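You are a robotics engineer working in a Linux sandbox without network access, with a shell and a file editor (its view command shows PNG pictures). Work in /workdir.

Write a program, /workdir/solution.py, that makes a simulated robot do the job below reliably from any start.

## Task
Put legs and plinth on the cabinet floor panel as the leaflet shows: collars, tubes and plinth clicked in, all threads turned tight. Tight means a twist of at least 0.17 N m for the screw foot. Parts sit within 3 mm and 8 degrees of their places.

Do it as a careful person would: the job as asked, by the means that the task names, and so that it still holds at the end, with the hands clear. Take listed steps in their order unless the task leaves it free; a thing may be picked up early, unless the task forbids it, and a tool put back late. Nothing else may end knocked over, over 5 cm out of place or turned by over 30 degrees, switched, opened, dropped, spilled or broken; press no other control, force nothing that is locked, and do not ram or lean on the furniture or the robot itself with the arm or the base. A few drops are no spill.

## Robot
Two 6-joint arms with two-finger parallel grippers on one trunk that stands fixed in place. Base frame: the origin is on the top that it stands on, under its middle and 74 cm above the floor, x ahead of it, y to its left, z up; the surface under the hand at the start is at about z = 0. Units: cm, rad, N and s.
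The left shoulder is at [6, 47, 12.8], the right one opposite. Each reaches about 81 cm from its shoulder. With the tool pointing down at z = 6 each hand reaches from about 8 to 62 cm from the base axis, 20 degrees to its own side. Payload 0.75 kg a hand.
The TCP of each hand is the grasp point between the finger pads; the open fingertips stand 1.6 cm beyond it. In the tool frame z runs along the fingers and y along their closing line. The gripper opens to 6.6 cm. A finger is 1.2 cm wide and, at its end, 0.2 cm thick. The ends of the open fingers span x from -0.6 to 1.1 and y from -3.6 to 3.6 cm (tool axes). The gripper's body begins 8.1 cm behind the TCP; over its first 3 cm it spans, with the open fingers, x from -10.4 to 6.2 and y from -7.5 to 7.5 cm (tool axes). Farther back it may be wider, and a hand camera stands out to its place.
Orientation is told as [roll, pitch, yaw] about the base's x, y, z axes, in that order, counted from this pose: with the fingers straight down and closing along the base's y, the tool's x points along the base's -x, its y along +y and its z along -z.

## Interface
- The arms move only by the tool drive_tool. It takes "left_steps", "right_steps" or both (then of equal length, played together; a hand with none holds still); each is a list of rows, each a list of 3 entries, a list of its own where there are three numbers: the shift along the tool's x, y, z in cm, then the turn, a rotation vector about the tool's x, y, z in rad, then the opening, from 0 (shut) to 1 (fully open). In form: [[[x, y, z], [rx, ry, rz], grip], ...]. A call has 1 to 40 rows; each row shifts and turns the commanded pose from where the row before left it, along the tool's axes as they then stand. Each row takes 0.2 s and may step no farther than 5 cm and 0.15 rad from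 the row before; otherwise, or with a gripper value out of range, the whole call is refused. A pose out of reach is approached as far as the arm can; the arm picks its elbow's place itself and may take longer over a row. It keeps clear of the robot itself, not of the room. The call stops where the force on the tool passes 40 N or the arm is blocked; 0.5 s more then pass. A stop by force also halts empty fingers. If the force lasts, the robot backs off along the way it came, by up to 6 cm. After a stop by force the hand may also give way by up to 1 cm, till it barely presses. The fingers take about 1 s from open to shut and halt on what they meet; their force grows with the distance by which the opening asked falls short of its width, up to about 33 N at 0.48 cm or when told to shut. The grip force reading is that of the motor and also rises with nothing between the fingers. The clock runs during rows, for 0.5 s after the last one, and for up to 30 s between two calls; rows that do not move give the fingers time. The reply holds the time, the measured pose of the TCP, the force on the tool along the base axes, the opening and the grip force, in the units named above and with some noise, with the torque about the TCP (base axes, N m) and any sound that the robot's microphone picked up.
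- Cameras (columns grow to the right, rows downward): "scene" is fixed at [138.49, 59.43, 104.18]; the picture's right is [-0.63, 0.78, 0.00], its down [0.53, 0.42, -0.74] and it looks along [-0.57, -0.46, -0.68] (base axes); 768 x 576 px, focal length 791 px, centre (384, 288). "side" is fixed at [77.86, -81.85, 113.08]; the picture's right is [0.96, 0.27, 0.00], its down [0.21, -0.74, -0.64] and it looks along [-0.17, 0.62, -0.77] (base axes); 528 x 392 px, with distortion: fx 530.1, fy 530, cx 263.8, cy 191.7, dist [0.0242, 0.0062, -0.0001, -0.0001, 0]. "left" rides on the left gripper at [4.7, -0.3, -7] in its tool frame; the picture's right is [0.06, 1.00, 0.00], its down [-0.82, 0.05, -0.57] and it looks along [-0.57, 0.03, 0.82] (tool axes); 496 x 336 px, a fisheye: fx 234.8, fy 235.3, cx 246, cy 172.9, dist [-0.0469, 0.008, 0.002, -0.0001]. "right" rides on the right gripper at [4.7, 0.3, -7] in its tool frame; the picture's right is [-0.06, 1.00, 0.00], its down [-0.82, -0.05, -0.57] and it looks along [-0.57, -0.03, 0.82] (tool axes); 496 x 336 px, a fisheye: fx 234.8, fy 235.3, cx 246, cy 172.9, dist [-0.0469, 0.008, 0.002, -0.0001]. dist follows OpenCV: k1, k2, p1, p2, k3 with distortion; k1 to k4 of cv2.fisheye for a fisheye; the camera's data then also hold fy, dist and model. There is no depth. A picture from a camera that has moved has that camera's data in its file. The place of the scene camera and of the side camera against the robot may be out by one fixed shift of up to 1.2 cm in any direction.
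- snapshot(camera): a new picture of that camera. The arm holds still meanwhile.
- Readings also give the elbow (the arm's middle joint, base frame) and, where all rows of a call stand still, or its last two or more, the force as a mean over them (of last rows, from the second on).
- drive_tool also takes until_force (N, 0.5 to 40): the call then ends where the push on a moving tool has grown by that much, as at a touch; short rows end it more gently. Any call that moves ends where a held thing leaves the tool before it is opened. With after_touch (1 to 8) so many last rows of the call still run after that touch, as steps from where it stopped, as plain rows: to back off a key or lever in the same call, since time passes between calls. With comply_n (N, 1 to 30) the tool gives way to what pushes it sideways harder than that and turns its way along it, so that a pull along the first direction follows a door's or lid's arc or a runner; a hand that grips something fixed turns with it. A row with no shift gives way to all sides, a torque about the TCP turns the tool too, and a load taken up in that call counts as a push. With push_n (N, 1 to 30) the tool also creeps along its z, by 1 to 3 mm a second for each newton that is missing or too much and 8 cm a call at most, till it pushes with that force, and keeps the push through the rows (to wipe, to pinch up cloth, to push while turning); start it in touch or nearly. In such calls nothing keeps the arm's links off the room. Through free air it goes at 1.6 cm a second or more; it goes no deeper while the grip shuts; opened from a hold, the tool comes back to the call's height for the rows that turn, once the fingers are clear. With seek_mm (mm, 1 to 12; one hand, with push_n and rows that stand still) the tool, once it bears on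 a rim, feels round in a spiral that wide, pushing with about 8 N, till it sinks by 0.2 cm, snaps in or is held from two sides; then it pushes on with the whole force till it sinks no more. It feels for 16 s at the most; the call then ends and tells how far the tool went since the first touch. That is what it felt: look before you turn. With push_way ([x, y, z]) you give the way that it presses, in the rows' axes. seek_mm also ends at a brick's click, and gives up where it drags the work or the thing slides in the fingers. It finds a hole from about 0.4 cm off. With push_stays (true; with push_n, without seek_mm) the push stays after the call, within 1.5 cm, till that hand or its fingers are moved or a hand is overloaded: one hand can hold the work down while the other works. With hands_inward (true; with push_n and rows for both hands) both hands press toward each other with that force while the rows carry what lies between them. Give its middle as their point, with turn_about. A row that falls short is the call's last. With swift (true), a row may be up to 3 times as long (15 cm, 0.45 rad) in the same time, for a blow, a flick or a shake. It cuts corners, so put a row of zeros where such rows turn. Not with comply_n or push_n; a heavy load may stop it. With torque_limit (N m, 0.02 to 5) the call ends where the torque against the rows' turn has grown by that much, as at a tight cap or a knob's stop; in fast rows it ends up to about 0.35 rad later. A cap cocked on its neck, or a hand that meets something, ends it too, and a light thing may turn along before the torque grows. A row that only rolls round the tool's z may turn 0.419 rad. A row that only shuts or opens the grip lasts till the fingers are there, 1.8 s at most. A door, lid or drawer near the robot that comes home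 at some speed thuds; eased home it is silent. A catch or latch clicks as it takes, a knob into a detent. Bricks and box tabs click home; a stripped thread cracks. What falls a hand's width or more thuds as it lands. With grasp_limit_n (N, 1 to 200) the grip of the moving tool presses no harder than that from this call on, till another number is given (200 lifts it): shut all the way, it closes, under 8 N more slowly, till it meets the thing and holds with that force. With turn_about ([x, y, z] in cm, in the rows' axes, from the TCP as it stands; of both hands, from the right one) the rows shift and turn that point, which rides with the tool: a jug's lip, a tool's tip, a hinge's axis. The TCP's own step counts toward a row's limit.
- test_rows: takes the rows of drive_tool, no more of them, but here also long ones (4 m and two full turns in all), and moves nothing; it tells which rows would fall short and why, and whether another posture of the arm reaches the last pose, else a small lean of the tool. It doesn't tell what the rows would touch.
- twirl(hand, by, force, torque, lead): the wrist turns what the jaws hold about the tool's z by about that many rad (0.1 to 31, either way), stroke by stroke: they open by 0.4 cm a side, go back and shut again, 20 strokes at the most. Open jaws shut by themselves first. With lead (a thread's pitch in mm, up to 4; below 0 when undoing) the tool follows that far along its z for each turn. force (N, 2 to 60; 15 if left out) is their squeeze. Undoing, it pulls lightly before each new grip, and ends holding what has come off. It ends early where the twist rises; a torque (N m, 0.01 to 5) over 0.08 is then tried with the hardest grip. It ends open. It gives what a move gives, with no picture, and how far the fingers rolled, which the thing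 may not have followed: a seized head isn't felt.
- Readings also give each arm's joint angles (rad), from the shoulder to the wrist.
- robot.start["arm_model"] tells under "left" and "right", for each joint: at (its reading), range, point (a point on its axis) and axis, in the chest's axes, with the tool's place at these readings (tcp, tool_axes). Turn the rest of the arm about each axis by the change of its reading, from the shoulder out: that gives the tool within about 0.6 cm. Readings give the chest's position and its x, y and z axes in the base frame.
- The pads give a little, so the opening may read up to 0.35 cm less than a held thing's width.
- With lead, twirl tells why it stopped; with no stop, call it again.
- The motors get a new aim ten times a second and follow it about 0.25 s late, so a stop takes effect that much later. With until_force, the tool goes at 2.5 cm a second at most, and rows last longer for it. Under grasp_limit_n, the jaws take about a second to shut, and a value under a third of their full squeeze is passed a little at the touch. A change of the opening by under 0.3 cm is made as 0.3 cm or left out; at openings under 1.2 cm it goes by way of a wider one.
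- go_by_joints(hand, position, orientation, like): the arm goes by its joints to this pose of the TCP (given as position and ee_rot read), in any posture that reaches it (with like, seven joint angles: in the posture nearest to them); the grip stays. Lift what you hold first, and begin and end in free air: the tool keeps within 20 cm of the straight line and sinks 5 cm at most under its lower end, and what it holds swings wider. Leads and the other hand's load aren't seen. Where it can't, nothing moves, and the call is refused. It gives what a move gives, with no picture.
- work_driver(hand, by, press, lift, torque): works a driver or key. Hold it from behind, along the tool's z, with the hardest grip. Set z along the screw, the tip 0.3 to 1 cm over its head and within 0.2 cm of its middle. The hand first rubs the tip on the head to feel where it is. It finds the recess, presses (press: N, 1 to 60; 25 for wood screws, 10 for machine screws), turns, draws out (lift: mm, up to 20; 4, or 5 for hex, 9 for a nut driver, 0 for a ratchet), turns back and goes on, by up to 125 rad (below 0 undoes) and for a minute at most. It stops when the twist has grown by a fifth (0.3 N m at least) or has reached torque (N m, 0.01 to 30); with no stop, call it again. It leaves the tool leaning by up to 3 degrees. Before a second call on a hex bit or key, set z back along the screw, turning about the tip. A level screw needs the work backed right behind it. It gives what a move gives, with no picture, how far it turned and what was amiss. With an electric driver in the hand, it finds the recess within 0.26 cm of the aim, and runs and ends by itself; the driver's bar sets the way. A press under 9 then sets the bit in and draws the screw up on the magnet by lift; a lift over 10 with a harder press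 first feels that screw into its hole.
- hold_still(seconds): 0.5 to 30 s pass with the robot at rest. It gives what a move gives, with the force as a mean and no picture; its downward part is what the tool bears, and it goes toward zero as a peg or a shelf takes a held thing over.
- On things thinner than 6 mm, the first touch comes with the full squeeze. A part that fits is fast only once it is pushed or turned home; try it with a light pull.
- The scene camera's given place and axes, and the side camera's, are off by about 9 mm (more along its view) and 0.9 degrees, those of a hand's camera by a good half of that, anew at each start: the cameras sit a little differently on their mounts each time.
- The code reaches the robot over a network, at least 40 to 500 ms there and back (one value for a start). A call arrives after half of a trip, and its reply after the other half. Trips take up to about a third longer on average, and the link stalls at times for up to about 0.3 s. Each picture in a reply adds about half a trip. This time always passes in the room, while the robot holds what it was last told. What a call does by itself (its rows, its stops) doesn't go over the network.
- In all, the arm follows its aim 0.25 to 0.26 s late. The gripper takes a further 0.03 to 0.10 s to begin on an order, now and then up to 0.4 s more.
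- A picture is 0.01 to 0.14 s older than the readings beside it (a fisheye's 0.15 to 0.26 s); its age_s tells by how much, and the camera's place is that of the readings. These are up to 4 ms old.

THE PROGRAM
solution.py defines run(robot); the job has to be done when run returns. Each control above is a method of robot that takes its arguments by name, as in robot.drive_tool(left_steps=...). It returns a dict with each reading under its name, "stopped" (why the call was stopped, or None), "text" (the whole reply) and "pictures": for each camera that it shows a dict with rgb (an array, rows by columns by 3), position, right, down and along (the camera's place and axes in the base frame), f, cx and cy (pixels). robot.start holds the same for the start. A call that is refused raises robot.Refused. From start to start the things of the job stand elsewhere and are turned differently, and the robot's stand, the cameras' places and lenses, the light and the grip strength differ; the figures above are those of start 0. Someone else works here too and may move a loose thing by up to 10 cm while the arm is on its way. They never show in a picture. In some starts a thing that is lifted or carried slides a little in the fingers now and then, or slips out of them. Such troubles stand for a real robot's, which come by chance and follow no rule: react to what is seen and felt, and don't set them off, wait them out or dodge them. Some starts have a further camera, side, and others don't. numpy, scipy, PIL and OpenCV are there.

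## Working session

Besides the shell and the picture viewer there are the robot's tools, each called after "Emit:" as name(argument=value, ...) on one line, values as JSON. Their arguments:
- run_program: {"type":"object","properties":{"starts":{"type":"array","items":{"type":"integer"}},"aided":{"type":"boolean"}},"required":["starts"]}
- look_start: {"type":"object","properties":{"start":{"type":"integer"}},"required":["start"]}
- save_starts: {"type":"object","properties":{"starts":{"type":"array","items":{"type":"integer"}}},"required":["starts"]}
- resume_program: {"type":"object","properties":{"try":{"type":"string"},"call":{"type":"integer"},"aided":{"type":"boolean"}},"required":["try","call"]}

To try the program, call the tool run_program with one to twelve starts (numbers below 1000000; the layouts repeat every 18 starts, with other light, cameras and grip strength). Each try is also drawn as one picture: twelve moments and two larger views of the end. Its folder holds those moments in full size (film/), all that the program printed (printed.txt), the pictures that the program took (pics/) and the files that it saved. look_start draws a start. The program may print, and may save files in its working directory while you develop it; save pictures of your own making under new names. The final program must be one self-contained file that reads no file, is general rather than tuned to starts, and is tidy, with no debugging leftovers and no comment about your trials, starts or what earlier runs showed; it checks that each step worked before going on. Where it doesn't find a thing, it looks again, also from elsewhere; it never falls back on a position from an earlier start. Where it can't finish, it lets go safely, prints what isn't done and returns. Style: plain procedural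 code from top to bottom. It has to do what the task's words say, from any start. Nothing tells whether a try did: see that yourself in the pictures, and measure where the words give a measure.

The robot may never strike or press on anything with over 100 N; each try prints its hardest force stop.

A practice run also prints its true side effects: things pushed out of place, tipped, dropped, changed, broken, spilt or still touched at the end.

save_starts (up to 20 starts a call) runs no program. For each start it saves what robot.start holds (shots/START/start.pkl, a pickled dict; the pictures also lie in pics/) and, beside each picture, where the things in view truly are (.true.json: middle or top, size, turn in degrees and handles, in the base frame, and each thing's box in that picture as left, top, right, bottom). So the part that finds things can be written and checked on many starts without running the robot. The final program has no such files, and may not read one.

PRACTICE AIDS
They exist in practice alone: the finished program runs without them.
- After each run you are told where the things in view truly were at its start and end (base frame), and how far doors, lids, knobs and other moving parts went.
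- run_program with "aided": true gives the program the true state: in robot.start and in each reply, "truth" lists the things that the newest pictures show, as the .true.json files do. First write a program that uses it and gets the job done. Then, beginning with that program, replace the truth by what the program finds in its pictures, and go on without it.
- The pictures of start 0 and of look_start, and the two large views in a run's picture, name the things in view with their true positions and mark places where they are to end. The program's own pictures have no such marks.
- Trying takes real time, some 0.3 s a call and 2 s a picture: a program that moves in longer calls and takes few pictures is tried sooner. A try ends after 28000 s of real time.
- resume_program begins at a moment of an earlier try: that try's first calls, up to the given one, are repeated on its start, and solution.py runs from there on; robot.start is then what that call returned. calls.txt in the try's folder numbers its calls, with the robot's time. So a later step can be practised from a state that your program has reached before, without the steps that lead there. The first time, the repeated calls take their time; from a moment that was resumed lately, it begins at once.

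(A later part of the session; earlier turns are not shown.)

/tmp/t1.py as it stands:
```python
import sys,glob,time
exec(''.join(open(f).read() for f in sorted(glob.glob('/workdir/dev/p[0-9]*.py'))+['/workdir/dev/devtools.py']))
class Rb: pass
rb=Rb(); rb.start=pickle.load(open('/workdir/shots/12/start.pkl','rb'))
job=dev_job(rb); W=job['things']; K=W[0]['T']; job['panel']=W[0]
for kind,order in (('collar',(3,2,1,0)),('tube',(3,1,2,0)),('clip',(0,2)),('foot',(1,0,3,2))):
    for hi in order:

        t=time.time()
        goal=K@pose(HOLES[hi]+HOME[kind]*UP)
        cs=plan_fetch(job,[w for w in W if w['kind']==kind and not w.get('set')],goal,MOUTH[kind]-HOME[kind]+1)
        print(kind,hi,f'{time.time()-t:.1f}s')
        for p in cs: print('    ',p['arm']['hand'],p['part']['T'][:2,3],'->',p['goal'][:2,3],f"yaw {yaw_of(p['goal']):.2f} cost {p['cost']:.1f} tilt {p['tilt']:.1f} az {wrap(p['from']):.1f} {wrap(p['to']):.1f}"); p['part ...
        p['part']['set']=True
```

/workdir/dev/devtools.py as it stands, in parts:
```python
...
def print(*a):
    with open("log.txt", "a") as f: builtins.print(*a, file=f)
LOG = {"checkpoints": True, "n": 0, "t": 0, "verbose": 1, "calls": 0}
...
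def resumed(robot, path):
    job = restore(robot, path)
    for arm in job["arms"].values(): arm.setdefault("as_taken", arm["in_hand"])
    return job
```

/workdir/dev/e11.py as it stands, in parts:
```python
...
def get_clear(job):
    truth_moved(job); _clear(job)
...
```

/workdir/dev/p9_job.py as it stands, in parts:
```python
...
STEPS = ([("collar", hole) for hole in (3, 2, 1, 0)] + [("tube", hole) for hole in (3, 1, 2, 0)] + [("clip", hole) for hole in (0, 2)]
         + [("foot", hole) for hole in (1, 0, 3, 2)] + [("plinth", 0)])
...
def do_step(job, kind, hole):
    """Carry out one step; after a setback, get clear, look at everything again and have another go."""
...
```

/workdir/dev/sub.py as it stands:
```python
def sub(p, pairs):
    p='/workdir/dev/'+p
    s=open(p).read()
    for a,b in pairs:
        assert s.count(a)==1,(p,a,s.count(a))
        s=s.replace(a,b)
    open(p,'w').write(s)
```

```bash
cd /workdir/dev; cat p8t_screw.py p9_job.py devtools.py e11.py e12.py build.sh cp.sh
```

```text
# ---------------------------------------------------------------- screwing a foot down

THREAD = 0.9
PITCH = 0.3
TIGHT = 0.23
LIGHT_SQUEEZE = 6
TIGHT_SQUEEZES = (12, 12, 14, 14, 17, 20, 23)
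# Where the foot's rim lies between the pads during a stroke, from the usual grip point, in the tool's axes.
RIM_GRIP = np.array([0.0, 0, 0.0])


def plan_strokes(job, foot):
    """The arm, the tilt and the azimuths, falling, of the longest stroke round a foot that stays clear and within reach."""
    options = []
    for arm in job["arms"].values():
        cost = np.maximum(grasp_costs(job, arm, foot, foot["T"], 0), grasp_costs(job, arm, foot, shifted(foot["T"], -THREAD * UP), 0))
        first = int(round((bearing(arm, foot["T"][:3, 3]) - yaw_of(foot["T"])) / AZIMUTHS[1])) + 8
        order = np.arange(first, first - 17, -1)
        for tilt, costs in zip(TILTS, cost[order % len(AZIMUTHS)].T):
            options += [(b - a - 1.5 * costs[a:b].max(), arm, tilt, order[a:b] * AZIMUTHS[1])
                        for a in range(14) for b in range(a + 4, 18) if costs[a:b].max() < 2.6]
    if not options:
        raise Setback("no hand can turn a foot")
    return max(options, key=lambda o: o[0])[1:]


def rim_pose(foot, azimuth, tilt):
    return grasp_poses("foot", foot["T"], azimuth, tilt) @ pose(-RIM_GRIP)


def swing(job, arm, foot, azimuth, tilt, squeeze=0, pull=np.zeros(3)):
    """Go round a foot to an azimuth, with open fingers or gripping it and moving it by `pull` on the way."""
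    along = tool_pose(arm)[:3, 1]
    way = wrap(yaw_of(foot["T"]) + azimuth + np.pi / 2 - np.arctan2(along[1], along[0]))
    qs = [arm["q"]]
    for f in np.linspace(0, 1, int(abs(way) / 0.135) + 2)[1:]:
        qs.append(solve(arm, shifted(rim_pose(foot, azimuth - (1 - f) * way, tilt), f * pull), qs[-1]))
    arm["grip"] = float(squeeze == 0)
    rows = rows_through(arm, [], 1) + rows_through(arm, leading_aims(arm, qs), 1, 1.3)
    return play(job, arm, rows, grasp_limit_n=squeeze or 200)


def height_left(job, arm, foot):
    """Look at a foot in its tube: how far it still has to go down."""
    unsettle_panel(job)
    refit(look(job, arm), foot, covariance([0.03, 0.03, 0.2], 1e-3), (14, 9, 6, 4, 3, 2, 2))
    home = seat(job, "foot", foot["hole"])[:3, 3]
    foot["T"] = pose(np.r_[home[:2], foot["T"][2, 3]], foot["T"][:3, :3])
    trace("height", arm, round(foot["T"][2, 3] - home[2], 3), "panel", job["panel"]["T"][:2, 3] - job["panel_at_first"][:2, 3], round(np.degrees(yaw_of(job["panel"]["T"]) - yaw_of(job["panel_at_first"])), 1))
    return foot["T"][2, 3] - home[2]


def stroke(job, arm, foot, azimuths, tilt, squeeze):
    """Line the open fingers up round a foot, turn it through the azimuths and swing back. Returns the twist at the stroke's end.

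    On the way the foot is drawn a little toward where its leg first stood, so that the panel does not creep."""
    trim(job, arm, PAD, rim_pose(foot, azimuths[0], tilt) @ PAD, np.array([0.25, 0.25, 0.25, 0.04, 0.04, 0.1]), tries=3)
    pull = (put(job["panel_at_first"], HOLES[foot["hole"]]) - foot["T"][:3, 3]) * [1, 1, 0]
    pull *= min(0.2, PULL / (np.linalg.norm(pull) + 1e-9))
    reply = swing(job, arm, foot, azimuths[-1], tilt, squeeze, pull)
    trace("stroke", arm, squeeze, arm["width"], reply[arm["hand"] + "_moment"], gap(rim_pose(foot, azimuths[-1], tilt), tool_pose(arm))[:3])
    held = grips(arm, "foot") and not reply["stopped"]
    swing(job, arm, foot, azimuths[0], tilt)
    return reply[arm["hand"] + "_moment"][2] if held or not squeeze else np.nan

PULL = 0.2


def screw_down(job, foot):
    """Run a foot down its thread with a light squeeze, then tighten it by short strokes under which the fingers slip."""
    arm, tilt, azimuths = plan_strokes(job, foot)
    trace("strokes", arm, arm["hand"], tilt, wrap(azimuths[[0, -1]] + yaw_of(foot["T"])))
    middle = len(azimuths) // 2
    make_way(job, arm)
    arm["grip"] = 1.0
    travel(job, arm, above(arm, rim_pose(foot, azimuths[middle], tilt), 3))
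    height_left(job, arm, foot)
    follow(job, arm, line_to(arm, rim_pose(foot, azimuths[middle], tilt)))
    swing(job, arm, foot, azimuths[0], tilt)
    heights, fall = [height_left(job, arm, foot)], PITCH * (azimuths[0] - azimuths[-1]) / (2 * np.pi)
    while heights[-1] > 0.04 and (len(heights) < 5 or heights[-5] - heights[-1] > fall):
        stroke(job, arm, foot, azimuths, tilt, LIGHT_SQUEEZE)
        heights.append(height_left(job, arm, foot))
    short = azimuths[max(middle - 2, 0):middle + 3]
    swing(job, arm, foot, short[0], tilt)
    idle, passes = stroke(job, arm, foot, short, tilt, 0), 0
    for squeeze in TIGHT_SQUEEZES:
        twist = stroke(job, arm, foot, short, tilt, squeeze) - idle
        passes += height_left(job, arm, foot) < 0.2 and twist > TIGHT
        trace("tight", arm, squeeze, twist)
        if passes == 2:
            foot["tight"] = True
            return lift_clear(job, arm)
    raise Setback("a foot does not get tight")


# ---------------------------------------------------------------- the job

# The leaflet's steps; within a step the holes come in the order that leaves the hands most room.
STEPS = ([("collar", hole) for hole in (3, 2, 1, 0)] + [("tube", hole) for hole in (3, 1, 2, 0)] + [("clip", hole) for hole in (0, 2)]
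         + [("foot", hole) for hole in (1, 0, 3, 2)] + [("plinth", 0)])
# Rounds of places over a hand's own half of the board, and tilts, to look from.
LOOKOUTS = [[((-6, 12, 17), 0.45), ((-16, 32, 20), 0.05)], [((-7, 32, 19), 0.4), ((-17, 14, 20), 0.1)], [((-12, 21, 18), 0.5), ((-19, 43, 19), 0.1)]]


def fixed_cameras(job):
    return [camera for camera in job["robot"].start["pictures"] if camera not in HANDS]


def measure_mounts(job):
    """Find where each hand's camera sits; where the fingers do not stand out from the room, try against another background."""
    for hand, arm in job["arms"].items():
        fits = [fit_mount(picture(job["robot"].start["pictures"][hand]), arm["told_mount"], arm["width"])]
        if fits[0][1] < 0.7:
            park(job, arm)
            fits.append(fit_mount(snapshot(job, hand), arm["told_mount"], arm["width"]))
        arm["mount"] = max(fits, key=lambda f: f[1])[0]
        trace("mount", arm, [round(f[1], 2) for f in fits])


def locate_kit(job):
    """Find the board with the panel and the plinth: by a fixed camera, or else by any camera once the arms are out of the way."""
    for n, camera in enumerate(fixed_cameras(job) * 2 + list(HANDS)):
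        if n == len(fixed_cameras(job)):
            for arm in job["arms"].values():
                park(job, arm)
        things = find_kit(snapshot(job, camera))
        if things:
            job["things"], (job["panel"], job["board"], job["plinth"]) = things, things
            job["panel"]["spread"], job["plinth"]["spread"], job["panel_at_first"] = level(0.2, 0.01), level(0.2, 0.005), things[0]["T"]
            job["kept_clear"] = [{"kind": "leaflet", "T": job["board"]["T"], "shape": LEAFLET_ROOM}]
            return
    raise Setback("the panel is not to be seen")


def look_over(job, arm, lookouts):
    """The views of a hand's camera from some places over its half of the board."""
    board, views = job["board"]["T"], []
    side = np.sign(put(inv(board), arm["model"]["points"][1])[1])
    make_way(job, arm)
    arm["grip"] = 1.0
    for place, tilt in lookouts:
        p = put(board, np.array(place) * [1, side, 1])
        travel(job, arm, above(arm, pose(p, approach(bearing(arm, p), tilt)), 0), 3)
        try:
            views.append(look(job, arm))
        except Setback as trouble:
            print(f"Looking from elsewhere, as {trouble}.")
    park(job, arm)
    return views


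def survey(job):
    """Find all loose parts afresh, from more and more places for as long as one is missing."""
    job["things"] = [t for t in job["things"] if t["kind"] not in KIT or "hole" in t]
    job["panel"]["spread"] = level(1.0, 0.04)
    views = []
    for lookouts in LOOKOUTS:
        look_from_afar(job, "scene")
        views += [view for arm in job["arms"].values() for view in look_over(job, arm, lookouts)]
        views += [look_from_afar(job, camera) for camera in fixed_cameras(job)[:1 if lookouts is LOOKOUTS[0] else None]]
        find_parts(job, views)
        if not any(missing(job, kind) for kind in KIT):
            return


def get_clear(job):
    """Put back what a hand still holds, and take both hands up and away."""
    for arm in job["arms"].values():
        if arm["parked"]:
            continue
        if arm["held"] is not None and arm["width"] > 0.6:
            try:
                rise(job, arm, max(1, job["panel"]["T"][2, 3] + 11 - arm["held"]["T"][2, 3]) if arm["held"]["kind"] != "plinth" else 3)
                set_down(job, arm["way_back"])
            except Setback as trouble:
                print(f"Letting go here, as {trouble}.")
        if arm["held"] is not None:
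            arm["held"]["held"], arm["held"] = False, None
        if arm["grip"] == 0 and arm["width"] > 0.6:
            set_grip(job, arm, arm["width"] + 1.8)
        rise(job, arm, max(1, 17 - tool_pose(arm)[2, 3]))
        park(job, arm)


def is_done(job, kind, hole):
    part = part_in(job, kind, hole)
    return part is not None and (kind != "foot" or "tight" in part)


def do_step(job, kind, hole):
    """Carry out one step; after a setback, get clear, look at everything again and have another go."""
    for attempt in range(5):
        try:
            if attempt:
                get_clear(job)
            if attempt or not known_parts(job):
                survey(job)
            if part_in(job, kind, hole) is None:
                trace("step", None, job, f"{kind}{hole}")
                fit_part(job, kind, hole)
            if kind == "foot":
                screw_down(job, part_in(job, kind, hole))
            return
        except (Setback, job["robot"].Refused) as trouble:
            print(f"Setback: {trouble}.")
    raise Setback(f"a {kind} could not be fitted")


def run(robot):
    job = {"robot": robot, "snaps": 0, "things": [], "kept_clear": [], "arms": {hand: new_arm(robot.start, hand) for hand in HANDS}}
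    try:
        locate_kit(job)
        measure_mounts(job)
        for kind, hole in STEPS:
            do_step(job, kind, hole)
    except Setback as trouble:
        print(f"Stopping, as {trouble}.")
    get_clear(job)
    undone = [kind if kind == "plinth" else f"{kind} {hole + 1}" for kind, hole in STEPS if not is_done(job, kind, hole)]
    print("Not done: " + ", ".join(undone) + "." if undone else "Legs and plinth are fitted.")

# ---- development only
import pickle, os, time
np.set_printoptions(precision=2, suppress=True, linewidth=200)
import builtins
def print(*a):
    with open("log.txt", "a") as f: builtins.print(*a, file=f)
LOG = {"checkpoints": True, "n": 0, "t": 0, "verbose": 1, "calls": 0}
def overlay(pic,C,things,used=None,s=2):
    im=cv2.resize((255*(pic['rgb'][...,::-1]/255.)**.75).astype('u1'),None,fx=s,fy=s,interpolation=cv2.INTER_CUBIC).copy()
    used=[k for k,t in enumerate(things) if t['kind']!='finger'] if used is None else used
    e=visible_edges(pic,C,things,used)
    if len(e['uv'])==0: return im
    off,f=find_edges(pic,e,2)
    for uv,o,ff in zip(e['uv'],off,f):
        cv2.rectangle(im,tuple(np.floor((uv+.5)*s-.5).astype(int)),tuple(np.floor((uv+.5)*s+.5).astype(int)),(0,255,0) if ff and abs(o)<1 else (0,0,255),-1)
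    return im
def sixs(g): return f"{g[:3]} {np.round(np.degrees(g[3:]),1)}"
def trace(what, arm, *a):
    if what in ("look", "refit"):
        pic, C, things, seen, g = a
        LOG["n"] += 1
        os.makedirs("ov", exist_ok=True)
        cv2.imwrite(f"ov/{LOG['n']:03d}_{what}.jpg", overlay(pic, C, things))
        pickle.dump(({k: v for k, v in pic.items() if k != "image"}, C, [{k: v for k, v in t.items() if k != "shape"} for t in things],
                     {k: v for k, v in arm.items() if k != "held"} if arm else None), open(f"ov/{LOG['n']:03d}.pkl", "wb"))
        print(f"  {what} #{LOG['n']} t={LOG['t']} seen {seen.sum(0).round()} change {sixs(g)} gain {pic['gain'].mean():.2f}")
    elif what == "drive":
        r = a[0]; LOG["t"] = r["t"]
        extra = [l for l in r["text"].split("\n") if not l.startswith(("left_", "right_", "chest", "t:", "left joints", "right joints", "stop"))]
        if extra or r["stopped"] or LOG["verbose"] > 1:
            print("  drive t", r["t"], tool_pose(arm)[:3, 3], "F", r[arm["hand"] + "_ft_force"], "w", arm["width"], (r["stopped"] or "")[:90], extra)
    elif what == "checkpoint":
        if LOG.get("checkpoints") and a[1].endswith("_0"):
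            a[0]["carry"] = a[2]; checkpoint(a[0], a[1])
    elif what == "carry":
        c = a[0]; print(f"CARRY t={LOG['t']}", arm["hand"], c["part"]["kind"], c["part"]["T"][:3, 3], "->", c["goal"][:3, 3], {k: round(float(c[k]), 2) for k in ("cost", "tilt", "from", "to")})
    elif what == "trim":
        if LOG["verbose"]: print("    trim", sixs(a[0]))
    elif what == "step":
        checkpoint(a[0], "before_" + a[1])
    else:
        print(" ", what, *a)
def true_world():
    K=pose([59.2,5.5,2.7])
    w=[thing('panel',K),thing('board',K)]
    for p in [(66.7,-20.5),(58.9,-29.5),(51.1,-20.5),(43.3,-29.5)]: w.append(thing('collar',pose([*p,.9])))
    for p in [(66.7,-29.5),(58.9,-20.5),(51.1,-29.5),(43.3,-20.5)]: w.append(thing('tube',pose([*p,.9])))
    for p in [(52.5,31.7),(43.8,31.7),(52.5,40.7),(43.8,40.7)]: w.append(thing('foot',pose([*p,.9])))
    for p in [(64.5,31.7),(64.5,40.7)]: w.append(thing('clip',pose([*p,.9])))
    w.append(thing('plinth',pose([44.1,5.5,3.6])))
    return w
def truth(job, kind=None, cam="scene"):
    r = job["robot"].snapshot(camera=cam)
    for t in r.get("truth", []):
        if kind is None or kind in t["name"]: print("   TRUTH", t["name"], t["centre"], "yaw", t["yaw"], "tilt", t["tilt"])
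def checkpoint(job, name):
    r = job["robot"].hold_still(seconds=0.5); note(job, r)
    while os.path.exists(f"cp_{name}.pkl"): name += "x"
    pickle.dump({k: v for k, v in job.items() if k != "robot"}, open(f"cp_{name}.pkl", "wb"))
    print("CHECKPOINT", name, "t", r["t"])
def restore(robot, path):
    job = pickle.load(open(path, "rb")); job["robot"] = robot
    for t in job["things"]: t["shape"] = SHAPES[t["kind"]]; t["T"] = frame(t["T"][:3, 3], t["T"][:3, :3].T)
    note(job, robot.start)
    return job

def dev_job(robot):
    job = {"robot": robot, "snaps": 0, "arms": {h: new_arm(robot.start, h) for h in HANDS}, "things": true_world()}
    K = job["things"][0]["T"]
    job["kept_clear"] = [{"kind": "leaflet", "T": K, "shape": [box((-55, x), (-26, 26), (-3, z), ROOM) for x, z in ((-24.5, 6), (-30, 15), (-36, 24))]}]
    for arm in job["arms"].values():
        arm["mount"], share = fit_mount(picture(robot.start["pictures"][arm["hand"]]), arm["mount"], arm["width"])
    return job
def warm_up(job):
    job["panel"], job["board"] = job["things"][:2]
    for hand, s in (("left", 1), ("right", -1)):
        arm = job["arms"][hand]
        for p, t in (([52, 14 * s, 18], .5), ([44, 5.5 + 28 * s, 22], 0.1)):
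            travel(job, arm, pose(p, approach(bearing(arm, p), t)), 2); look(job, arm)
        park(job, arm)
    for t in job["things"]:
        if t["kind"] != "board": t["spread"] = level(0.15, 1e-3 if t["kind"] in ROUND else 0.01)
NAMES = {"collar": ("leg collar", 1.68), "tube": ("leg tube", 4.07), "foot": ("screw foot", 2.0), "clip": ("plinth clip", .8)}
def survey_by_truth(job):
    seen = job["robot"].snapshot(camera="scene")["truth"]
    for kind, (name, h) in NAMES.items():
        true = [t for t in seen if t["name"] == name]
        mine = [t for t in job["things"] if t["kind"] == kind]
        def mid(m): return put(m["T"], [-1.0 * (kind == "clip"), 0, h])
        while true and mine:
            t, m = min(((t, m) for t in true for m in mine), key=lambda p: np.linalg.norm(mid(p[1]) - p[0]["centre"]))
            true = [x for x in true if x is not t]; mine = [x for x in mine if x is not m]
            d = np.array(t["centre"]) - mid(m)
            if np.linalg.norm(d) > .6 or t["tilt"] > 8:
                print("   MOVED", kind, mid(m), t["centre"], "yaw", t["yaw"], "tilt", t["tilt"])
                if t["tilt"] > 8: return False
                if "hole" not in m:
                    m["T"] = pose(np.array(t["centre"]) - [-1.0 * (kind == "clip"), 0, h]); m["spread"] = level(.3, 1e-3 if kind in ROUND else .1)
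    return True
def dev_recover(job):
    for arm in job["arms"].values():
        if arm["parked"]: continue
        print("   recover: width", arm["width"], "at", tool_pose(arm)[:3, 3])
        if arm["held"] is not None:
            arm["held"]["held"] = False; arm["held"] = None
        set_grip(job, arm, max(arm["width"] + 1.5, 5)); rise(job, arm, 6); park(job, arm)
    return survey_by_truth(job)
def snapshot(job, camera):
    r = job["robot"].snapshot(camera=camera); LOG["truth"] = r.get("truth", [])
    return picture(r["pictures"][camera])
def true_near(job, name, p):
    c = [t for t in LOG.get("truth", []) if name in t["name"]]
    return min(c, key=lambda t: np.linalg.norm(np.array(t["centre"]) - p)) if c else None
def resumed(robot, path):
    job = restore(robot, path)
    for arm in job["arms"].values(): arm.setdefault("as_taken", arm["in_hand"])
    return job
_clear = get_clear
def get_clear(job):
    truth_moved(job); _clear(job)
def truth_moved(job):
    r = job["robot"].snapshot(camera="scene")
    LOG["n"] += 1; cv2.imwrite(f"ov/{LOG['n']:03d}_setback.jpg", r["pictures"]["scene"]["rgb"][..., ::-1])
    print("   TRUTH", "; ".join(f"{t['name'].split()[-1]} {t['centre']} y{t['yaw']:.0f}" + (f" TILT {t['tilt']}" if t["tilt"] else "") for t in r.get("truth", [])))
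_let_go = let_go
def let_go(job, arm):
    if arm["held"]["kind"] == "plinth" and arm["held"]["T"][2, 3] > 5:
        q = arm["q"]; rise(job, arm, 1.2); truth(job, "plinth"); follow(job, arm, [q], 1); bear_down(job, arm, q, arm["held"]["T"][:3, 3], 5); truth(job, "plinth")
    _let_go(job, arm)
def run(robot):
    job = resumed(robot, "/workdir/runs/022_start10/cp_foot1_0.pkl"); carry = job["carry"]; arm, part = carry["arm"], carry["part"]
    goal = put_in(job, carry, 1); let_go(job, arm)
    part["T"], part["hole"] = pose(seat(job, "foot", 1)[:3, 3] * [1, 1, 0] + goal[2, 3] * UP, rot(UP * yaw_of(part["T"]))), 1
    lift_clear(job, arm); checkpoint(job, "in")
    foot = part
    arm, tilt, azimuths = plan_strokes(job, foot); print("plan", tilt, wrap(azimuths + yaw_of(foot["T"])))
    LOG["verbose"] = 0
    a = 0.75 - yaw_of(foot["T"]); tilt = 0.9
    arm["grip"] = 1.0
    travel(job, arm, above(arm, rim_pose(foot, a, tilt), 3)); height_left(job, arm, foot)
    for dx, dz in [(0, 0), (0, .4), (0, .8), (0, 1.2), (0, 1.6), (0, -.4), (0, -.8), (0, -1.2), (0, -1.6), (.5, 0), (1, 0), (1.4, 0), (-.5, 0), (-1, 0), (-1.4, 0), (0, 0)]:
        T = rim_pose(foot, a, tilt) @ pose([-dx, 0, -dz])
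        follow(job, arm, line_to(arm, T), 1); height_left(job, arm, foot)
        T = rim_pose(foot, a, tilt) @ pose([-dx, 0, -dz])
        trim(job, arm, PAD, T @ PAD, np.array([.12, .12, .12, .03, .03, .1]))
        at = put(inv(tool_pose(arm)) @ foot["T"], [0, 0, 3.45])
        set_grip(job, arm, 0, 2, grasp_limit_n=6); w = arm["width"]
        at2 = put(inv(tool_pose(arm)) @ foot["T"], [0, 0, 3.45])
        set_grip(job, arm, 6.6, 1)
        print("WINDOW", dx, dz, at, at2, w)
    lift_clear(job, arm)
#!/bin/bash
# usage: build.sh experiment.py  -> solution.py with the development helpers
cd /workdir; cat dev/p[0-9]*.py dev/devtools.py $1 > solution.py; python3 -c "import ast;ast.parse(open('solution.py').read())"
#!/bin/bash
# cp.sh run name -> call number of that checkpoint
f=runs/$1/log.txt; [ -f $f ] || f=runs/$1/printed.txt
for t in $(grep "CHECKPOINT $2 " $f | awk '{print $4}'); do grep " $t s hold_still" runs/$1/calls.txt; done
```

```bash
cd /workdir; dev/cp.sh 023_start10 in; tail -5 runs/023_start10/calls.txt; ls runs/023_start10; cat dev/sub.py; cat dev/summ.py; cat dev/t1.py; cat dev/off.py
```

```text
464 848.5 s hold_still
571 983.9 s drive_tool
572 985.1 s drive_tool
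573 987.2 s drive_tool
574 988.4 s drive_tool
575 990.4 s drive_tool
calls.txt
cp_foot1_0.pkl
cp_in.pkl
film.png
log.txt
ov
printed.txt
solution.py
def sub(p, pairs):
    p='/workdir/dev/'+p
    s=open(p).read()
    for a,b in pairs:
        assert s.count(a)==1,(p,a,s.count(a))
        s=s.replace(a,b)
    open(p,'w').write(s)
import sys,re,os
for d in sys.argv[1:]:
    f=d+'/log.txt' if os.path.exists(d+'/log.txt') else d+'/printed.txt'
    print('==',d); line=''
    for l in open(f):
        l=l.rstrip()
        if l.startswith('CARRY'):
            if line: print(line)
            m=re.match(r'CARRY t=(\S+) (\w+) (\w+) \[(.*?)\] -> \[(.*?)\].*tilt\': ([\d.]+)',l)
            line=f"{float(m[1]):5.0f} {m[2][0]} {m[3]:6s} ->({','.join(f'{float(x):.0f}' for x in m[5].split()[:2])}) t{m[6]}"
        elif l.startswith('  took'): line+=' w'+l.split()[2]
        elif l.startswith('  landed'):
            v=[float(x) for x in l.split('[')[1].strip(']').split()]; line+=f' L({v[0]*10:.1f},{v[1]*10:.1f},{v[2]*10:.0f})'
        elif l.startswith('  pressed'):
            m=re.findall(r'\[(.*?)\]',l); line+=' P'+l.split()[1]+':'+(m[-1].split(',')[-1].strip()[:4] if len(m)>1 else '?')
        elif l.startswith('  refit'):
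            v=[float(x) for x in re.findall(r'\[(.*?)\]',l)[1].split()]; w=[float(x) for x in re.findall(r'\[(.*?)\]',l)[2].split()]
            if max(map(abs,v))>.25 or max(map(abs,w))>2: line+=f' SLID{v}{w}'
        elif l.startswith(('Setback','Stopping','Not done','Legs and','Letting','Looking')) or 'MOVED' in l: line+=' !!'+l.strip()
        elif 'stopped in' in l: line+=' STOP'
        elif 'heard' in l and 'snap' not in l: line+=' '+l[l.index('heard'):]
    print(line)
# offline planner test: t1.py run [seed ...]; random moves of the target when a seed is given
from off import *
run=sys.argv[1]
def play_job(seed,verbose):
    job=pickle.load(open(f'/workdir/runs/{run}/cp_before_collar3.pkl','rb'))
    for t in job["things"]: t["shape"] = SHAPES[t["kind"]]
    K=job['panel']['T']; rng=np.random.default_rng(seed); n=0; when=rng.integers(0,22) if seed else -1; worst=0
    for kind,hi in STEPS:
        goal=K@pose(HOLES[hi]+HOME[kind]*UP) if kind!='plinth' else K@pose([-6.9,0,2.7])
        for i in range(8):
            t=time.time()
            try: p=next_carry(job,loose_parts(job,kind),goal)
            except Setback as e: print('seed',seed,'FAIL',kind,hi,e,[(t['kind'],t['T'][:2,3]) for t in loose_parts(job)]); return
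            part=p['part']
            if n==when and part['kind']!='plinth':
                for _ in range(200):
                    a=rng.uniform(0,7); q=part['T'][:3,3]+rng.uniform(3,10)*np.array([np.cos(a),np.sin(a),0]); q=footing(job,q[None])[0]
                    others=[dict(t, shape=t["shape"][3:]) if t is job["board"] else t for t in obstacles(job, part, job["panel"])]
                    ring_=footing(job,q+np.array([(2,0,0),(-2,0,0),(0,2,0),(0,-2,0.)]))
                    if abs(q[2]-part['T'][2,3])<.1 and np.ptp(ring_[:,2])<.1 and min(distance(others,q[None]+h*UP)[0] for h in (.5,3))>3.2:
                        print('  seed',seed,'moved',part['kind'],part['T'][:2,3],q[:2]); part['T']=pose(q,rot(UP*rng.uniform(-.3,.3))@part['T'][:3,:3]); break
                when=-1; continue
            arm=p['arm']; T=grasp_poses(part['kind'],part['T'],p['from'],p['tilt']); q0=inverse(arm['real'],T,np.array([bearing(arm, T[:3, 3]), 0.5, 1.2, 0, 1.2, 0]))
            T=grasp_poses(part['kind'],p['goal'],p['to'],p['tilt']); q1=inverse(arm['real'],T,np.array([bearing(arm, T[:3, 3]), 0.5, 1.2, 0, 1.2, 0]))
            if verbose or max(q0[1],q1[1])>.1: print(kind,hi,f'{time.time()-t:.1f}s',arm['hand'],part['kind'],part['T'][:2,3],'->',p['goal'][:2,3],f"yaw {yaw_of(p['goal']):.2f} cost {p['cost']:.1f} tilt {p['tilt']:.1f} wrist {q0[0][3:]} {q1[0][3:]} {q0[1]:.1f} {q1[1]:.1f}")
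            part['T']=shifted(p['goal'],np.r_[rng.normal(0,.15,2),0]*(not p['last'])); n+=1
            if p['last']: worst=max(worst,p['cost']); break
        else: print('seed',seed,'LOOP',kind,hi); return
        part['hole']=hi
    print('seed',seed,'carries',n,'worst',round(worst,1))
for s in sys.argv[2:] or [0]: play_job(int(s),int(s)==0 or len(sys.argv)==3)
import sys,glob
exec(''.join(open(f).read() for f in sorted(glob.glob('/workdir/dev/p[0-9]*.py'))+['/workdir/dev/devtools.py']))
print=builtins.print
sys.path.insert(0,'/workdir/dev')
from mont import mont
def trace(*a): pass
def load(run,n):
    pic,C,things,arm=pickle.load(open(f'/workdir/runs/{run}/ov/{n:03d}.pkl','rb'))
    for k,t in enumerate(things):
        t['shape']=SHAPES[t['kind']] if t['kind']!='finger' else FINGERS[-1 if k==len(things)-2 else 1]
    return picture(pic),C,things,arm
```

```bash
cd /workdir/dev; python3 - <<'E'
from sub import sub
sub('p8t_screw.py',[("RIM_GRIP = np.array([0.0, 0, 0.0])","RIM_GRIP = np.array([0.2, 0, 0.35])\n# How far at most a stroke draws the panel back toward where it first lay.\nPULL = 0.2"),
("else np.nan\n\nPULL = 0.2\n","else np.nan\n")])
E
cat > e13.py <<'E'
exec(open("/workdir/dev/e11.py").read()) if False else None
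E
cat e11.py > e13.py; cat >> e13.py <<'E'
def run(robot):
    job = resumed(robot, "/workdir/runs/023_start10/cp_in.pkl"); LOG["verbose"] = 0
    try:
        for kind, hole in STEPS[10:]:
            do_step(job, kind, hole)
    except Setback as trouble:
        print(f"Stopping, as {trouble}.")
    get_clear(job)
E
cd ..; dev/build.sh dev/e13.py
```

```text
(no output)
```

Emit:
resume_program(try="023_start10", call=464, aided=true)

```text
start 10: the program ran to its end; ended at 2307 s after 526 calls; force stops 1, the hardest at 40 N; side effects: none; picture: runs/024_start10/film.png
truly, at the start (base frame, cm): plinth clip middle [63.5, 31.7, 1.7], turned 90.0 degrees; plinth clip middle [63.5, 40.7, 1.7], turned 90.0 degrees; leg collar middle [66.7, -20.5, 2.6], turned 90.0 degrees; leg tube middle [66.7, -29.5, 5.0], turned 90.0 degrees; screw foot middle [52.5, 31.7, 3.0], turned 90.0 degrees; leg collar middle [58.9, -29.5, 2.6], turned 90.0 degrees; leg tube middle [58.9, -20.5, 5.0], turned 90.0 degrees; screw foot middle [43.8, 31.7, 3.0], turned 90.0 degrees; leg collar middle [51.1, -20.5, 2.6], turned 90.0 degrees; leg tube middle [51.1, -29.5, 5.0], turned 90.0 degrees; screw foot middle [52.5, 40.7, 3.0], turned 90.0 degrees; leg collar middle [43.3, -29.5, 2.6], turned 90.0 degrees; leg tube middle [43.3, -20.5, 5.0], turned 90.0 degrees; screw foot middle [43.8, 40.7, 3.0], turned 90.0 degrees; plinth middle [42.9, 5.5, 5.5], turned 90.0 degrees
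truly, at the end (base frame, cm): plinth clip middle [53.3, -7.3, 5.9], turned 85.0 degrees; plinth clip middle [55.4, 19.6, 5.9], turned 86.0 degrees; leg collar middle [56.3, 19.5, 3.4], turned 155.0 degrees; leg tube middle [65.8, 18.8, 7.2], turned 155.0 degrees; screw foot middle [54.3, -7.4, 10.6], turned -88.0 degrees; leg collar middle [63.8, -8.1, 3.4], turned 126.0 degrees; leg tube middle [63.8, -8.1, 7.2], turned 79.0 degrees; screw foot middle [56.3, 19.5, 10.6], turned -17.0 degrees; leg collar middle [54.3, -7.4, 3.4], turned 93.0 degrees; leg tube middle [54.3, -7.4, 7.2], turned 102.0 degrees; screw foot middle [63.8, -8.1, 10.6], turned 27.0 degrees; leg collar middle [65.8, 18.8, 3.4], turned 108.0 degrees; leg tube middle [56.3, 19.5, 7.2], turned 117.0 degrees; screw foot middle [65.8, 18.8, 10.6], turned 85.0 degrees; plinth middle [50.7, 6.4, 7.3], turned 86.0 degrees; leg leaflet middle [22.3, 6.9, 13.3], turned 86.0 degrees
```

```bash
cd /workdir; grep -E "height|stroke|tight|Setback|CARRY|stopped|leant" runs/024_start10/log.txt | cut -c1-200; cat runs/024_start10/printed.txt
```

```text
  strokes right 1.0 [1.19 0.53]
  height 0.896 panel [-0.24 -0.16] -0.1
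  height 0.886 panel [-0.26 -0.22] -0.2
  stroke 6 5.13 [0.01, 0.12, -0.01] [-0.17 -0.16 -0.3 ]
  height 0.918 panel [-0.28 -0.22] -0.2
  stroke 6 5.08 [-0.2, 0.39, -0.03] [-0.16 -0.15 -0.1 ]
  height 0.809 panel [-0.35 -0.28] -0.4
  stroke 6 5.06 [0.36, -0.23, 0.11] [-0.19 -0.15 -0.19]
  height 0.828 panel [-0.38 -0.27] -0.5
  stroke 6 5.1 [-0.04, 0.22, -0.01] [-0.22 -0.19 -0.09]
  height 0.719 panel [-0.45 -0.29] -0.6
  stroke 6 5.11 [0.28, -0.32, 0.12] [-0.19 -0.12 -0.12]
  height 0.756 panel [-0.57 -0.4 ] -1.0
  stroke 6 5.07 [0.28, -0.21, 0.07] [-0.26 -0.15 -0.26]
  height 0.742 panel [-0.53 -0.38] -1.0
  stroke 6 5.11 [0.33, -0.27, 0.15] [-0.17 -0.14  0.04]
  height 0.735 panel [-0.56 -0.36] -0.9
  stroke 6 5.11 [0.42, -0.21, 0.11] [-0.2  -0.11  0.02]
  height 0.672 panel [-0.63 -0.52] -1.2
  stroke 6 5.1 [0.06, 0.04, 0.03] [-0.09 -0.19 -0.06]
  height 0.662 panel [-0.62 -0.45] -1.2
  stroke 6 5.04 [0.34, -0.17, 0.14] [-0.3  -0.19 -0.07]
  height 0.626 panel [-0.58 -0.42] -1.1
  stroke 6 5.08 [0.2, 0.07, 0.09] [-0.2  -0.19 -0.23]
  height 0.609 panel [-0.61 -0.41] -1.2
  stroke 6 5.11 [0.35, -0.3, 0.13] [-0.11 -0.08 -0.08]
  height 0.503 panel [-0.68 -0.45] -1.4
  stroke 6 5.1 [0.22, -0.22, 0.05] [-0.26 -0.16 -0.27]
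  height 0.531 panel [-0.78 -0.54] -1.7
  stroke 6 5.04 [0.37, -0.23, 0.18] [-0.18 -0.14  0.1 ]
  height 0.464 panel [-0.83 -0.54] -1.8
  stroke 6 5.1 [0.33, -0.16, 0.13] [-0.18 -0.15 -0.19]
  height 0.446 panel [-0.87 -0.55] -1.9
  stroke 6 5.13 [0.3, -0.12, 0.05] [-0.19 -0.11 -0.09]
  height 0.408 panel [-0.92 -0.58] -2.1
  stroke 6 5.04 [0.41, -0.2, 0.16] [-0.16 -0.07  0.39]
  height 0.408 panel [-0.84 -0.54] -1.9
  stroke 6 5.1 [0.34, -0.2, 0.15] [-0.15 -0.1   0.38]
  height 0.364 panel [-0.86 -0.56] -1.9
  stroke 6 5.13 [0.35, -0.18, 0.14] [-0.32 -0.15  0.28]
  height 0.328 panel [-0.8  -0.55] -1.7
  stroke 6 5.1 [0.2, -0.02, 0.09] [-0.24 -0.18 -0.05]
  height 0.285 panel [-0.79 -0.53] -1.7
  stroke 6 5.06 [0.28, -0.18, 0.12] [-0.25 -0.14 -0.17]
  height 0.277 panel [-0.81 -0.56] -1.9
  stroke 6 5.08 [0.32, -0.17, 0.11] [-0.32 -0.21 -0.16]
  height 0.238 panel [-0.8  -0.56] -1.7
  stroke 6 5.11 [0.29, -0.17, 0.15] [-0.3  -0.17 -0.04]
  height 0.247 panel [-0.73 -0.56] -1.7
  stroke 6 5.08 [0.28, -0.24, 0.07] [-0.31 -0.23 -0.08]
  height 0.182 panel [-0.75 -0.55] -1.7
  stroke 6 5.11 [0.06, 0.01, 0.07] [-0.32 -0.18 -0.2 ]
  height 0.168 panel [-0.75 -0.55] -1.7
  stroke 6 5.1 [0.19, -0.07, 0.11] [-0.3  -0.16 -0.15]
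  height 0.149 panel [-0.71 -0.53] -1.6
  stroke 6 5.13 [0.26, -0.19, 0.06] [-0.39 -0.24 -0.19]
  height 0.135 panel [-0.71 -0.55] -1.5
  stroke 6 5.04 [0.35, -0.18, 0.15] [-0.34 -0.22  0.1 ]
  height 0.044 panel [-0.67 -0.5 ] -1.5
  stroke 6 5.11 [0.21, -0.23, 0.08] [-0.37 -0.19 -0.16]
  height 0.079 panel [-0.64 -0.5 ] -1.5
  stroke 6 5.13 [-0.11, 0.3, 0.01] [-0.36 -0.24  0.04]
  height 0.063 panel [-0.67 -0.53] -1.5
  stroke 6 5.13 [0.27, -0.2, 0.2] [-0.35 -0.23 -0.09]
  height 0.078 panel [-0.66 -0.5 ] -1.5
  stroke 6 5.13 [0.33, -0.21, 0.18] [-0.34 -0.23 -0.03]
  height 0.07 panel [-0.66 -0.5 ] -1.5
  stroke 0 6.6 [0.28, -0.26, 0.06] [-0.37 -0.21 -0.12]
  stroke 12 5.11 [0.25, -0.23, 0.4] [-0.39 -0.26 -0.35]
  height 0.072 panel [-0.66 -0.5 ] -1.5
  tight 12 0.34
  stroke 12 5.1 [0.17, -0.1, 0.25] [-0.37 -0.28  0.03]
  height 0.065 panel [-0.7 -0.5] -1.6
  tight 12 0.19
  stroke 14 5.1 [0.27, -0.24, 0.33] [-0.45 -0.27  0.02]
  height 0.06 panel [-0.76 -0.57] -1.9
  tight 14 0.27
CARRY t=1247.1 left foot [52.1  30.67  0.9 ] -> [50.72  3.18  2.71] {'cost': 3.33, 'tilt': 0.5, 'from': 6.02, 'to': 4.97}
CARRY t=1285.8 right foot [50.74  3.24  2.71] -> [54.45 -9.42  8.59] {'cost': 1.31, 'tilt': 0.7, 'from': 2.36, 'to': 0.65}
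  strokes right 0.9 [ 1.68 -0.42]
  height 0.899 panel [-0.67 -0.44] -1.7
  height 0.903 panel [-0.71 -0.57] -1.7
  stroke 6 5.11 [0.17, -0.23, 0.36] [-0.52  0.06  0.17]
  height 0.849 panel [-0.74 -0.62] -1.8
  stroke 6 5.06 [0.21, -0.27, 0.38] [-0.54 -0.03  0.29]
  height 0.753 panel [-0.65 -0.6 ] -1.6
  stroke 6 5.08 [0.1, -0.18, 0.35] [-0.56  0.03  0.06]
  height 0.658 panel [-0.65 -0.61] -1.7
  stroke 6 5.04 [0.03, 0.01, 0.38] [-0.69  0.1  -0.41]
  height 0.568 panel [-0.72 -0.61] -1.8
  stroke 6 5.06 [0.15, -0.25, 0.33] [-0.6   0.09  0.13]
  height 0.455 panel [-0.75 -0.6 ] -2.0
  stroke 6 5.04 [0.17, -0.23, 0.32] [-0.89  0.26  0.18]
  height 0.4 panel [-0.81 -0.59] -2.2
  stroke 6 5.11 [0.15, -0.23, 0.36] [-0.64 -0.12  0.21]
  height 0.265 panel [-0.66 -0.46] -2.1
  stroke 6 5.07 [0.14, -0.11, 0.31] [-0.74 -0.02  0.19]
  height 0.153 panel [-0.52 -0.37] -1.9
  stroke 6 5.04 [0.23, -0.07, 0.34] [-0.87  0.24  0.19]
  height 0.041 panel [-0.59 -0.34] -2.1
  stroke 6 5.06 [0.06, -0.2, 0.37] [-1.1   0.23 -0.03]
  height -0.01 panel [-0.53 -0.28] -2.0
  stroke 0 6.57 [0.29, -0.05, 0.23] [-0.53 -0.66 -0.08]
  stroke 12 5.04 [0.37, -0.03, 0.47] [-0.73 -0.33  0.22]
  height -0.014 panel [-0.51 -0.23] -2.0
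  tight 12 0.23999999999999996
  stroke 12 5.03 [0.03, -0.16, 0.09] [-0.77 -0.4   0.1 ]
  height -0.004 panel [-0.6  -0.21] -2.3
  tight 12 -0.14
  stroke 14 4.97 [0.12, -0.29, 0.35] [-0.82 -0.37  0.12]
  height -0.013 panel [-0.74 -0.24] -2.7
  tight 14 0.11999999999999997
  stroke 14 5.01 [0.4, -0.03, 0.63] [-0.74 -0.42 -0.09]
  height -0.013 panel [-0.87 -0.18] -3.1
  tight 14 0.4
CARRY t=1623.2 left foot [43.36 39.32  0.9 ] -> [64.75 17.6   8.64] {'cost': 0.37, 'tilt': 0.7, 'from': 5.63, 'to': 5.89}
  strokes left 0.8 [ 0.36 -1.21]
  height 0.895 panel [-0.93 -0.16] -3.0
  height 0.869 panel [-0.95 -0.26] -3.1
  stroke 6 5.04 [0.16, -0.31, 0.26] [-0.05 -0.11 -0.2 ]
  height 0.828 panel [-0.9  -0.27] -3.1
  stroke 6 5.06 [0.1, -0.24, 0.25] [-0.08 -0.07 -0.33]
  height 0.787 panel [-0.84 -0.29] -3.0
  stroke 6 5.04 [0.11, -0.31, 0.28] [ 0.04 -0.1  -0.21]
  height 0.711 panel [-0.81 -0.28] -2.7
  stroke 6 5.04 [0.24, -0.37, 0.25] [-0.05 -0.2  -0.12]
  height 0.678 panel [-0.75 -0.36] -2.6
  stroke 6 5.07 [0.22, -0.05, 0.08] [-0.12 -0.31  0.08]
  height 0.576 panel [-0.66 -0.34] -2.8
  stroke 6 5.04 [0.21, -0.37, 0.27] [-0.01 -0.27  0.21]
  height 0.531 panel [-0.6  -0.35] -2.6
  stroke 6 5.07 [0.01, -0.25, 0.26] [-0.07 -0.28  0.11]
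  height 0.47 panel [-0.48 -0.39] -2.4
  stroke 6 5.06 [0.13, -0.27, 0.33] [-0.1  -0.39  0.42]
  height 0.442 panel [-0.26 -0.47] -2.2
  stroke 6 5.04 [0.1, -0.37, 0.24] [-0.01 -0.14 -0.27]
  height 0.297 panel [-0.33 -0.4 ] -2.3
  stroke 6 5.04 [0.1, -0.17, 0.02] [ 0.08 -0.24  0.39]
  height 0.269 panel [-0.35 -0.4 ] -1.8
  stroke 6 5.04 [0.25, -0.38, 0.22] [-0.1  -0.39  0.51]
  height 0.203 panel [-0.28 -0.38] -2.2
  stroke 6 5.04 [0.13, -0.34, 0.42] [-0.13 -0.55  0.49]
  height 0.129 panel [-0.19 -0.34] -2.9
  stroke 6 5.13 [-0.06, -0.24, 0.44] [-0.06 -0.41 -0.43]
  height 0.118 panel [-0.13 -0.3 ] -3.2
  stroke 6 5.12 [0.02, -0.14, 0.44] [ 0.06 -0.32 -0.45]
  height 0.115 panel [-0.15 -0.27] -3.3
  stroke 6 5.12 [0.02, -0.22, 0.42] [ 0.03 -0.25 -0.31]
  height 0.113 panel [-0.17 -0.26] -3.4
  stroke 6 5.13 [0.08, -0.24, 0.4] [ 0.1  -0.49 -0.24]
  height 0.107 panel [-0.18 -0.26] -3.3
  stroke 0 6.6 [-0.02, -0.31, 0.12] [ 0.04 -0.16 -0.6 ]
  stroke 12 5.04 [0.15, 0.31, -0.05] [ 0.08 -0.23  0.1 ]
  height 0.107 panel [-0.26 -0.13] -3.8
  tight 12 -0.16999999999999998
  stroke 12 5.04 [-0.32, -0.19, 0.17] [ 0.11 -0.17 -0.06]
  height 0.108 panel [-0.31 -0.09] -4.1
  tight 12 0.05000000000000002
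  stroke 14 5.03 [0.15, -0.35, 0.57] [ 0.13 -0.16 -0.14]
  height 0.104 panel [-0.28 -0.11] -4.0
  tight 14 0.44999999999999996
  stroke 14 5.03 [0.3, 0.23, 0.13] [ 0.12 -0.16 -0.16]
  height 0.103 panel [-0.29 -0.07] -4.1
  tight 14 0.010000000000000009
  stroke 17 5.02 [0.18, -0.42, 0.7] [ 0.19 -0.19 -0.05]
  height 0.099 panel [-0.3  -0.04] -4.2
  tight 17 0.58
CARRY t=1987.9 left foot [43.39 30.63  0.89] -> [56.07 18.22  8.62] {'cost': 0.07, 'tilt': 0.4, 'from': 5.63, 'to': 5.89}
  strokes left 0.5 [ 0.58 -1.51]
  height 0.879 panel [-0.47 -0.02] -4.3
  height 0.881 panel [-0.42  0.  ] -4.4
  stroke 6 5.11 [0.01, -0.29, 0.15] [ 0.03  0.07 -0.57]
  height 0.883 panel [-0.39 -0.28] -4.1
  stroke 6 5.1 [0.04, -0.42, 0.19] [0.12 0.   0.05]
  height 0.774 panel [-0.39 -0.27] -4.1
  stroke 6 5.06 [-0.04, -0.4, 0.22] [ 0.18 -0.05 -0.03]
  height 0.667 panel [-0.47 -0.19] -4.0
  stroke 6 5.11 [0.14, -0.55, 0.19] [ 0.07  0.01 -0.14]
  height 0.566 panel [-0.44 -0.15] -3.9
  stroke 6 5.06 [0.05, -0.35, 0.18] [-0.05 -0.25  0.37]
  height 0.452 panel [-0.38  0.08] -4.2
  stroke 6 5.06 [0.09, -0.44, 0.17] [-0.04  0.03 -0.17]
  height 0.404 panel [-0.34  0.08] -4.3
  stroke 6 5.11 [0.03, -0.3, 0.19] [ 0.05 -0.1   0.13]
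  height 0.302 panel [-0.26  0.05] -4.2
  stroke 6 5.11 [0.02, -0.43, 0.22] [ 0.18  0.22 -0.19]
  height 0.187 panel [-0.37  0.15] -4.1
  stroke 6 5.1 [0.17, -0.46, 0.18] [-0.07 -0.14  0.1 ]
  height 0.071 panel [-0.27  0.17] -4.4
  stroke 6 5.08 [0.18, 0.04, 0.05] [-0.06 -0.11 -0.08]
  height 0.026 panel [-0.14  0.17] -4.6
  stroke 0 6.57 [-0.13, -0.21, 0.07] [-0.03 -0.06 -0.94]
  stroke 12 5.1 [0.04, -0.29, 0.46] [ 0.1  -0.04 -0.15]
  height 0.007 panel [-0.24  0.17] -4.5
  tight 12 0.39
  stroke 12 5.11 [0.02, -0.32, 0.4] [ 0.08 -0.04 -0.13]
  height -0.01 panel [-0.23  0.17] -4.6
  tight 12 0.33
CARRY t=2248.4 left plinth [43.94  4.39  3.6 ] -> [51.91  5.21  5.4 ] {'cost': 1.08, 'tilt': 0.5, 'from': 4.71, 'to': 4.71}
  drive t 2290.4 [49.68  5.38 11.59] F [-10.4, 6.5, -4.6] w 1.16 stopped in row 3 (left hand): the force on the tool passed its limit at 40 N (the readings ['heard: snap']
```

```bash
cd /workdir; grep -l crack runs/*/log.txt; sed -n '/CARRY t=2248/,$p' runs/024_start10/log.txt | cut -c1-330; grep -h "tight " runs/02[12]*/log.txt | awk '{print $2}' | sort -n | uniq -c
```

```text
CARRY t=2248.4 left plinth [43.94  4.39  3.6 ] -> [51.91  5.21  5.4 ] {'cost': 1.08, 'tilt': 0.5, 'from': 4.71, 'to': 4.71}
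  look #202 t=2253.7 seen [363. 323.] change [ 0.08 -0.04 -0.  ] [-0.1  0.1 -0.1] gain 0.94
  shows plinth [98.22 94.81]
  look #203 t=2256.1 seen [300. 261.] change [-0.01  0.01 -0.01] [-0.   0.1  0. ] gain 0.96
  shows plinth [80.67 74.73]
  look #204 t=2258.6 seen [185. 144.] change [ 0.   -0.   -0.02] [-0.1  0.   0. ] gain 1.00
  shows plinth [32.56 15.95]
  took plinth 1.16 [32.56 15.95] [2.98 2.2  5.45]
  look #205 t=2266.8 seen [162. 121.] change [ 0.01  0.01 -0.02] [-0. -0. -0.] gain 1.35
  refit #206 t=2266.8 seen [32.  8.] change [ 0.   -0.07 -0.02] [-0.8  0.1  0.1] gain 1.35
  look #207 t=2266.8 seen [629. 564.] change [-0.52  0.17  0.49] [-0.  -1.   0.3] gain 1.35
  refit #208 t=2266.8 seen [128.  69.] change [-0.01 -0.1   0.12] [-0.6 -0.   0.1] gain 1.32
CHECKPOINT plinth0_0 t 2270.2
  landed plinth [-0.13 -0.05 -1.17  0.01  0.04 -0.  ]
  lowered [-0.05 -0.07  0.17  0.01  0.02 -0.01]
  press [-0.03 -0.06  0.13] [ 8.24 -6.9  10.78]
  press [-0.03 -0.06  0.15] [-15.41   9.35  -0.87]
  press [-0.02 -0.04  0.12] [11.36 -8.6  15.07]
  press [-0.02 -0.    0.12] [-6.49  2.83 10.94]
  press [-0.06  0.05  0.1 ] [-4.45  1.32 17.48]
  drive t 2290.4 [49.68  5.38 11.59] F [-10.4, 6.5, -4.6] w 1.16 stopped in row 3 (left hand): the force on the tool passed its limit at 40 N (the readings ['heard: snap']
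  pressed 1 [-0.08  0.02  0.05] [16.36, -14.8, 29.84]
   TRUTH plinth clip [53.2, -7.1, 6.4] yaw 84.0 tilt 2
   TRUTH plinth clip [55.5, 19.8, 6.4] yaw 85.0 tilt 2
   TRUTH plinth [50.8, 6.6, 7.9] yaw 85.0 tilt 2
   TRUTH plinth clip [53.3, -7.3, 5.9] yaw 85.0 tilt 0
   TRUTH plinth clip [55.4, 19.6, 5.9] yaw 86.0 tilt 0
   TRUTH plinth [50.7, 6.4, 7.3] yaw 86.0 tilt 0
   TRUTH clip [53.3, -7.3, 5.9] y85; clip [55.4, 19.6, 5.9] y86; collar [56.3, 19.5, 3.4] y155; tube [65.8, 18.8, 7.2] y155; foot [54.3, -7.4, 10.6] y-88; collar [63.8, -8.1, 3.4] y126; tube [63.8, -8.1, 7.2] y79; foot [56.3, 19.5, 10.6] y-17; collar [54.3, -7.4, 3.4] y93; tube [54.3, -7.4, 7.2] y102; foot [63.8, -8.1, 10.6] y27
     19 14
```

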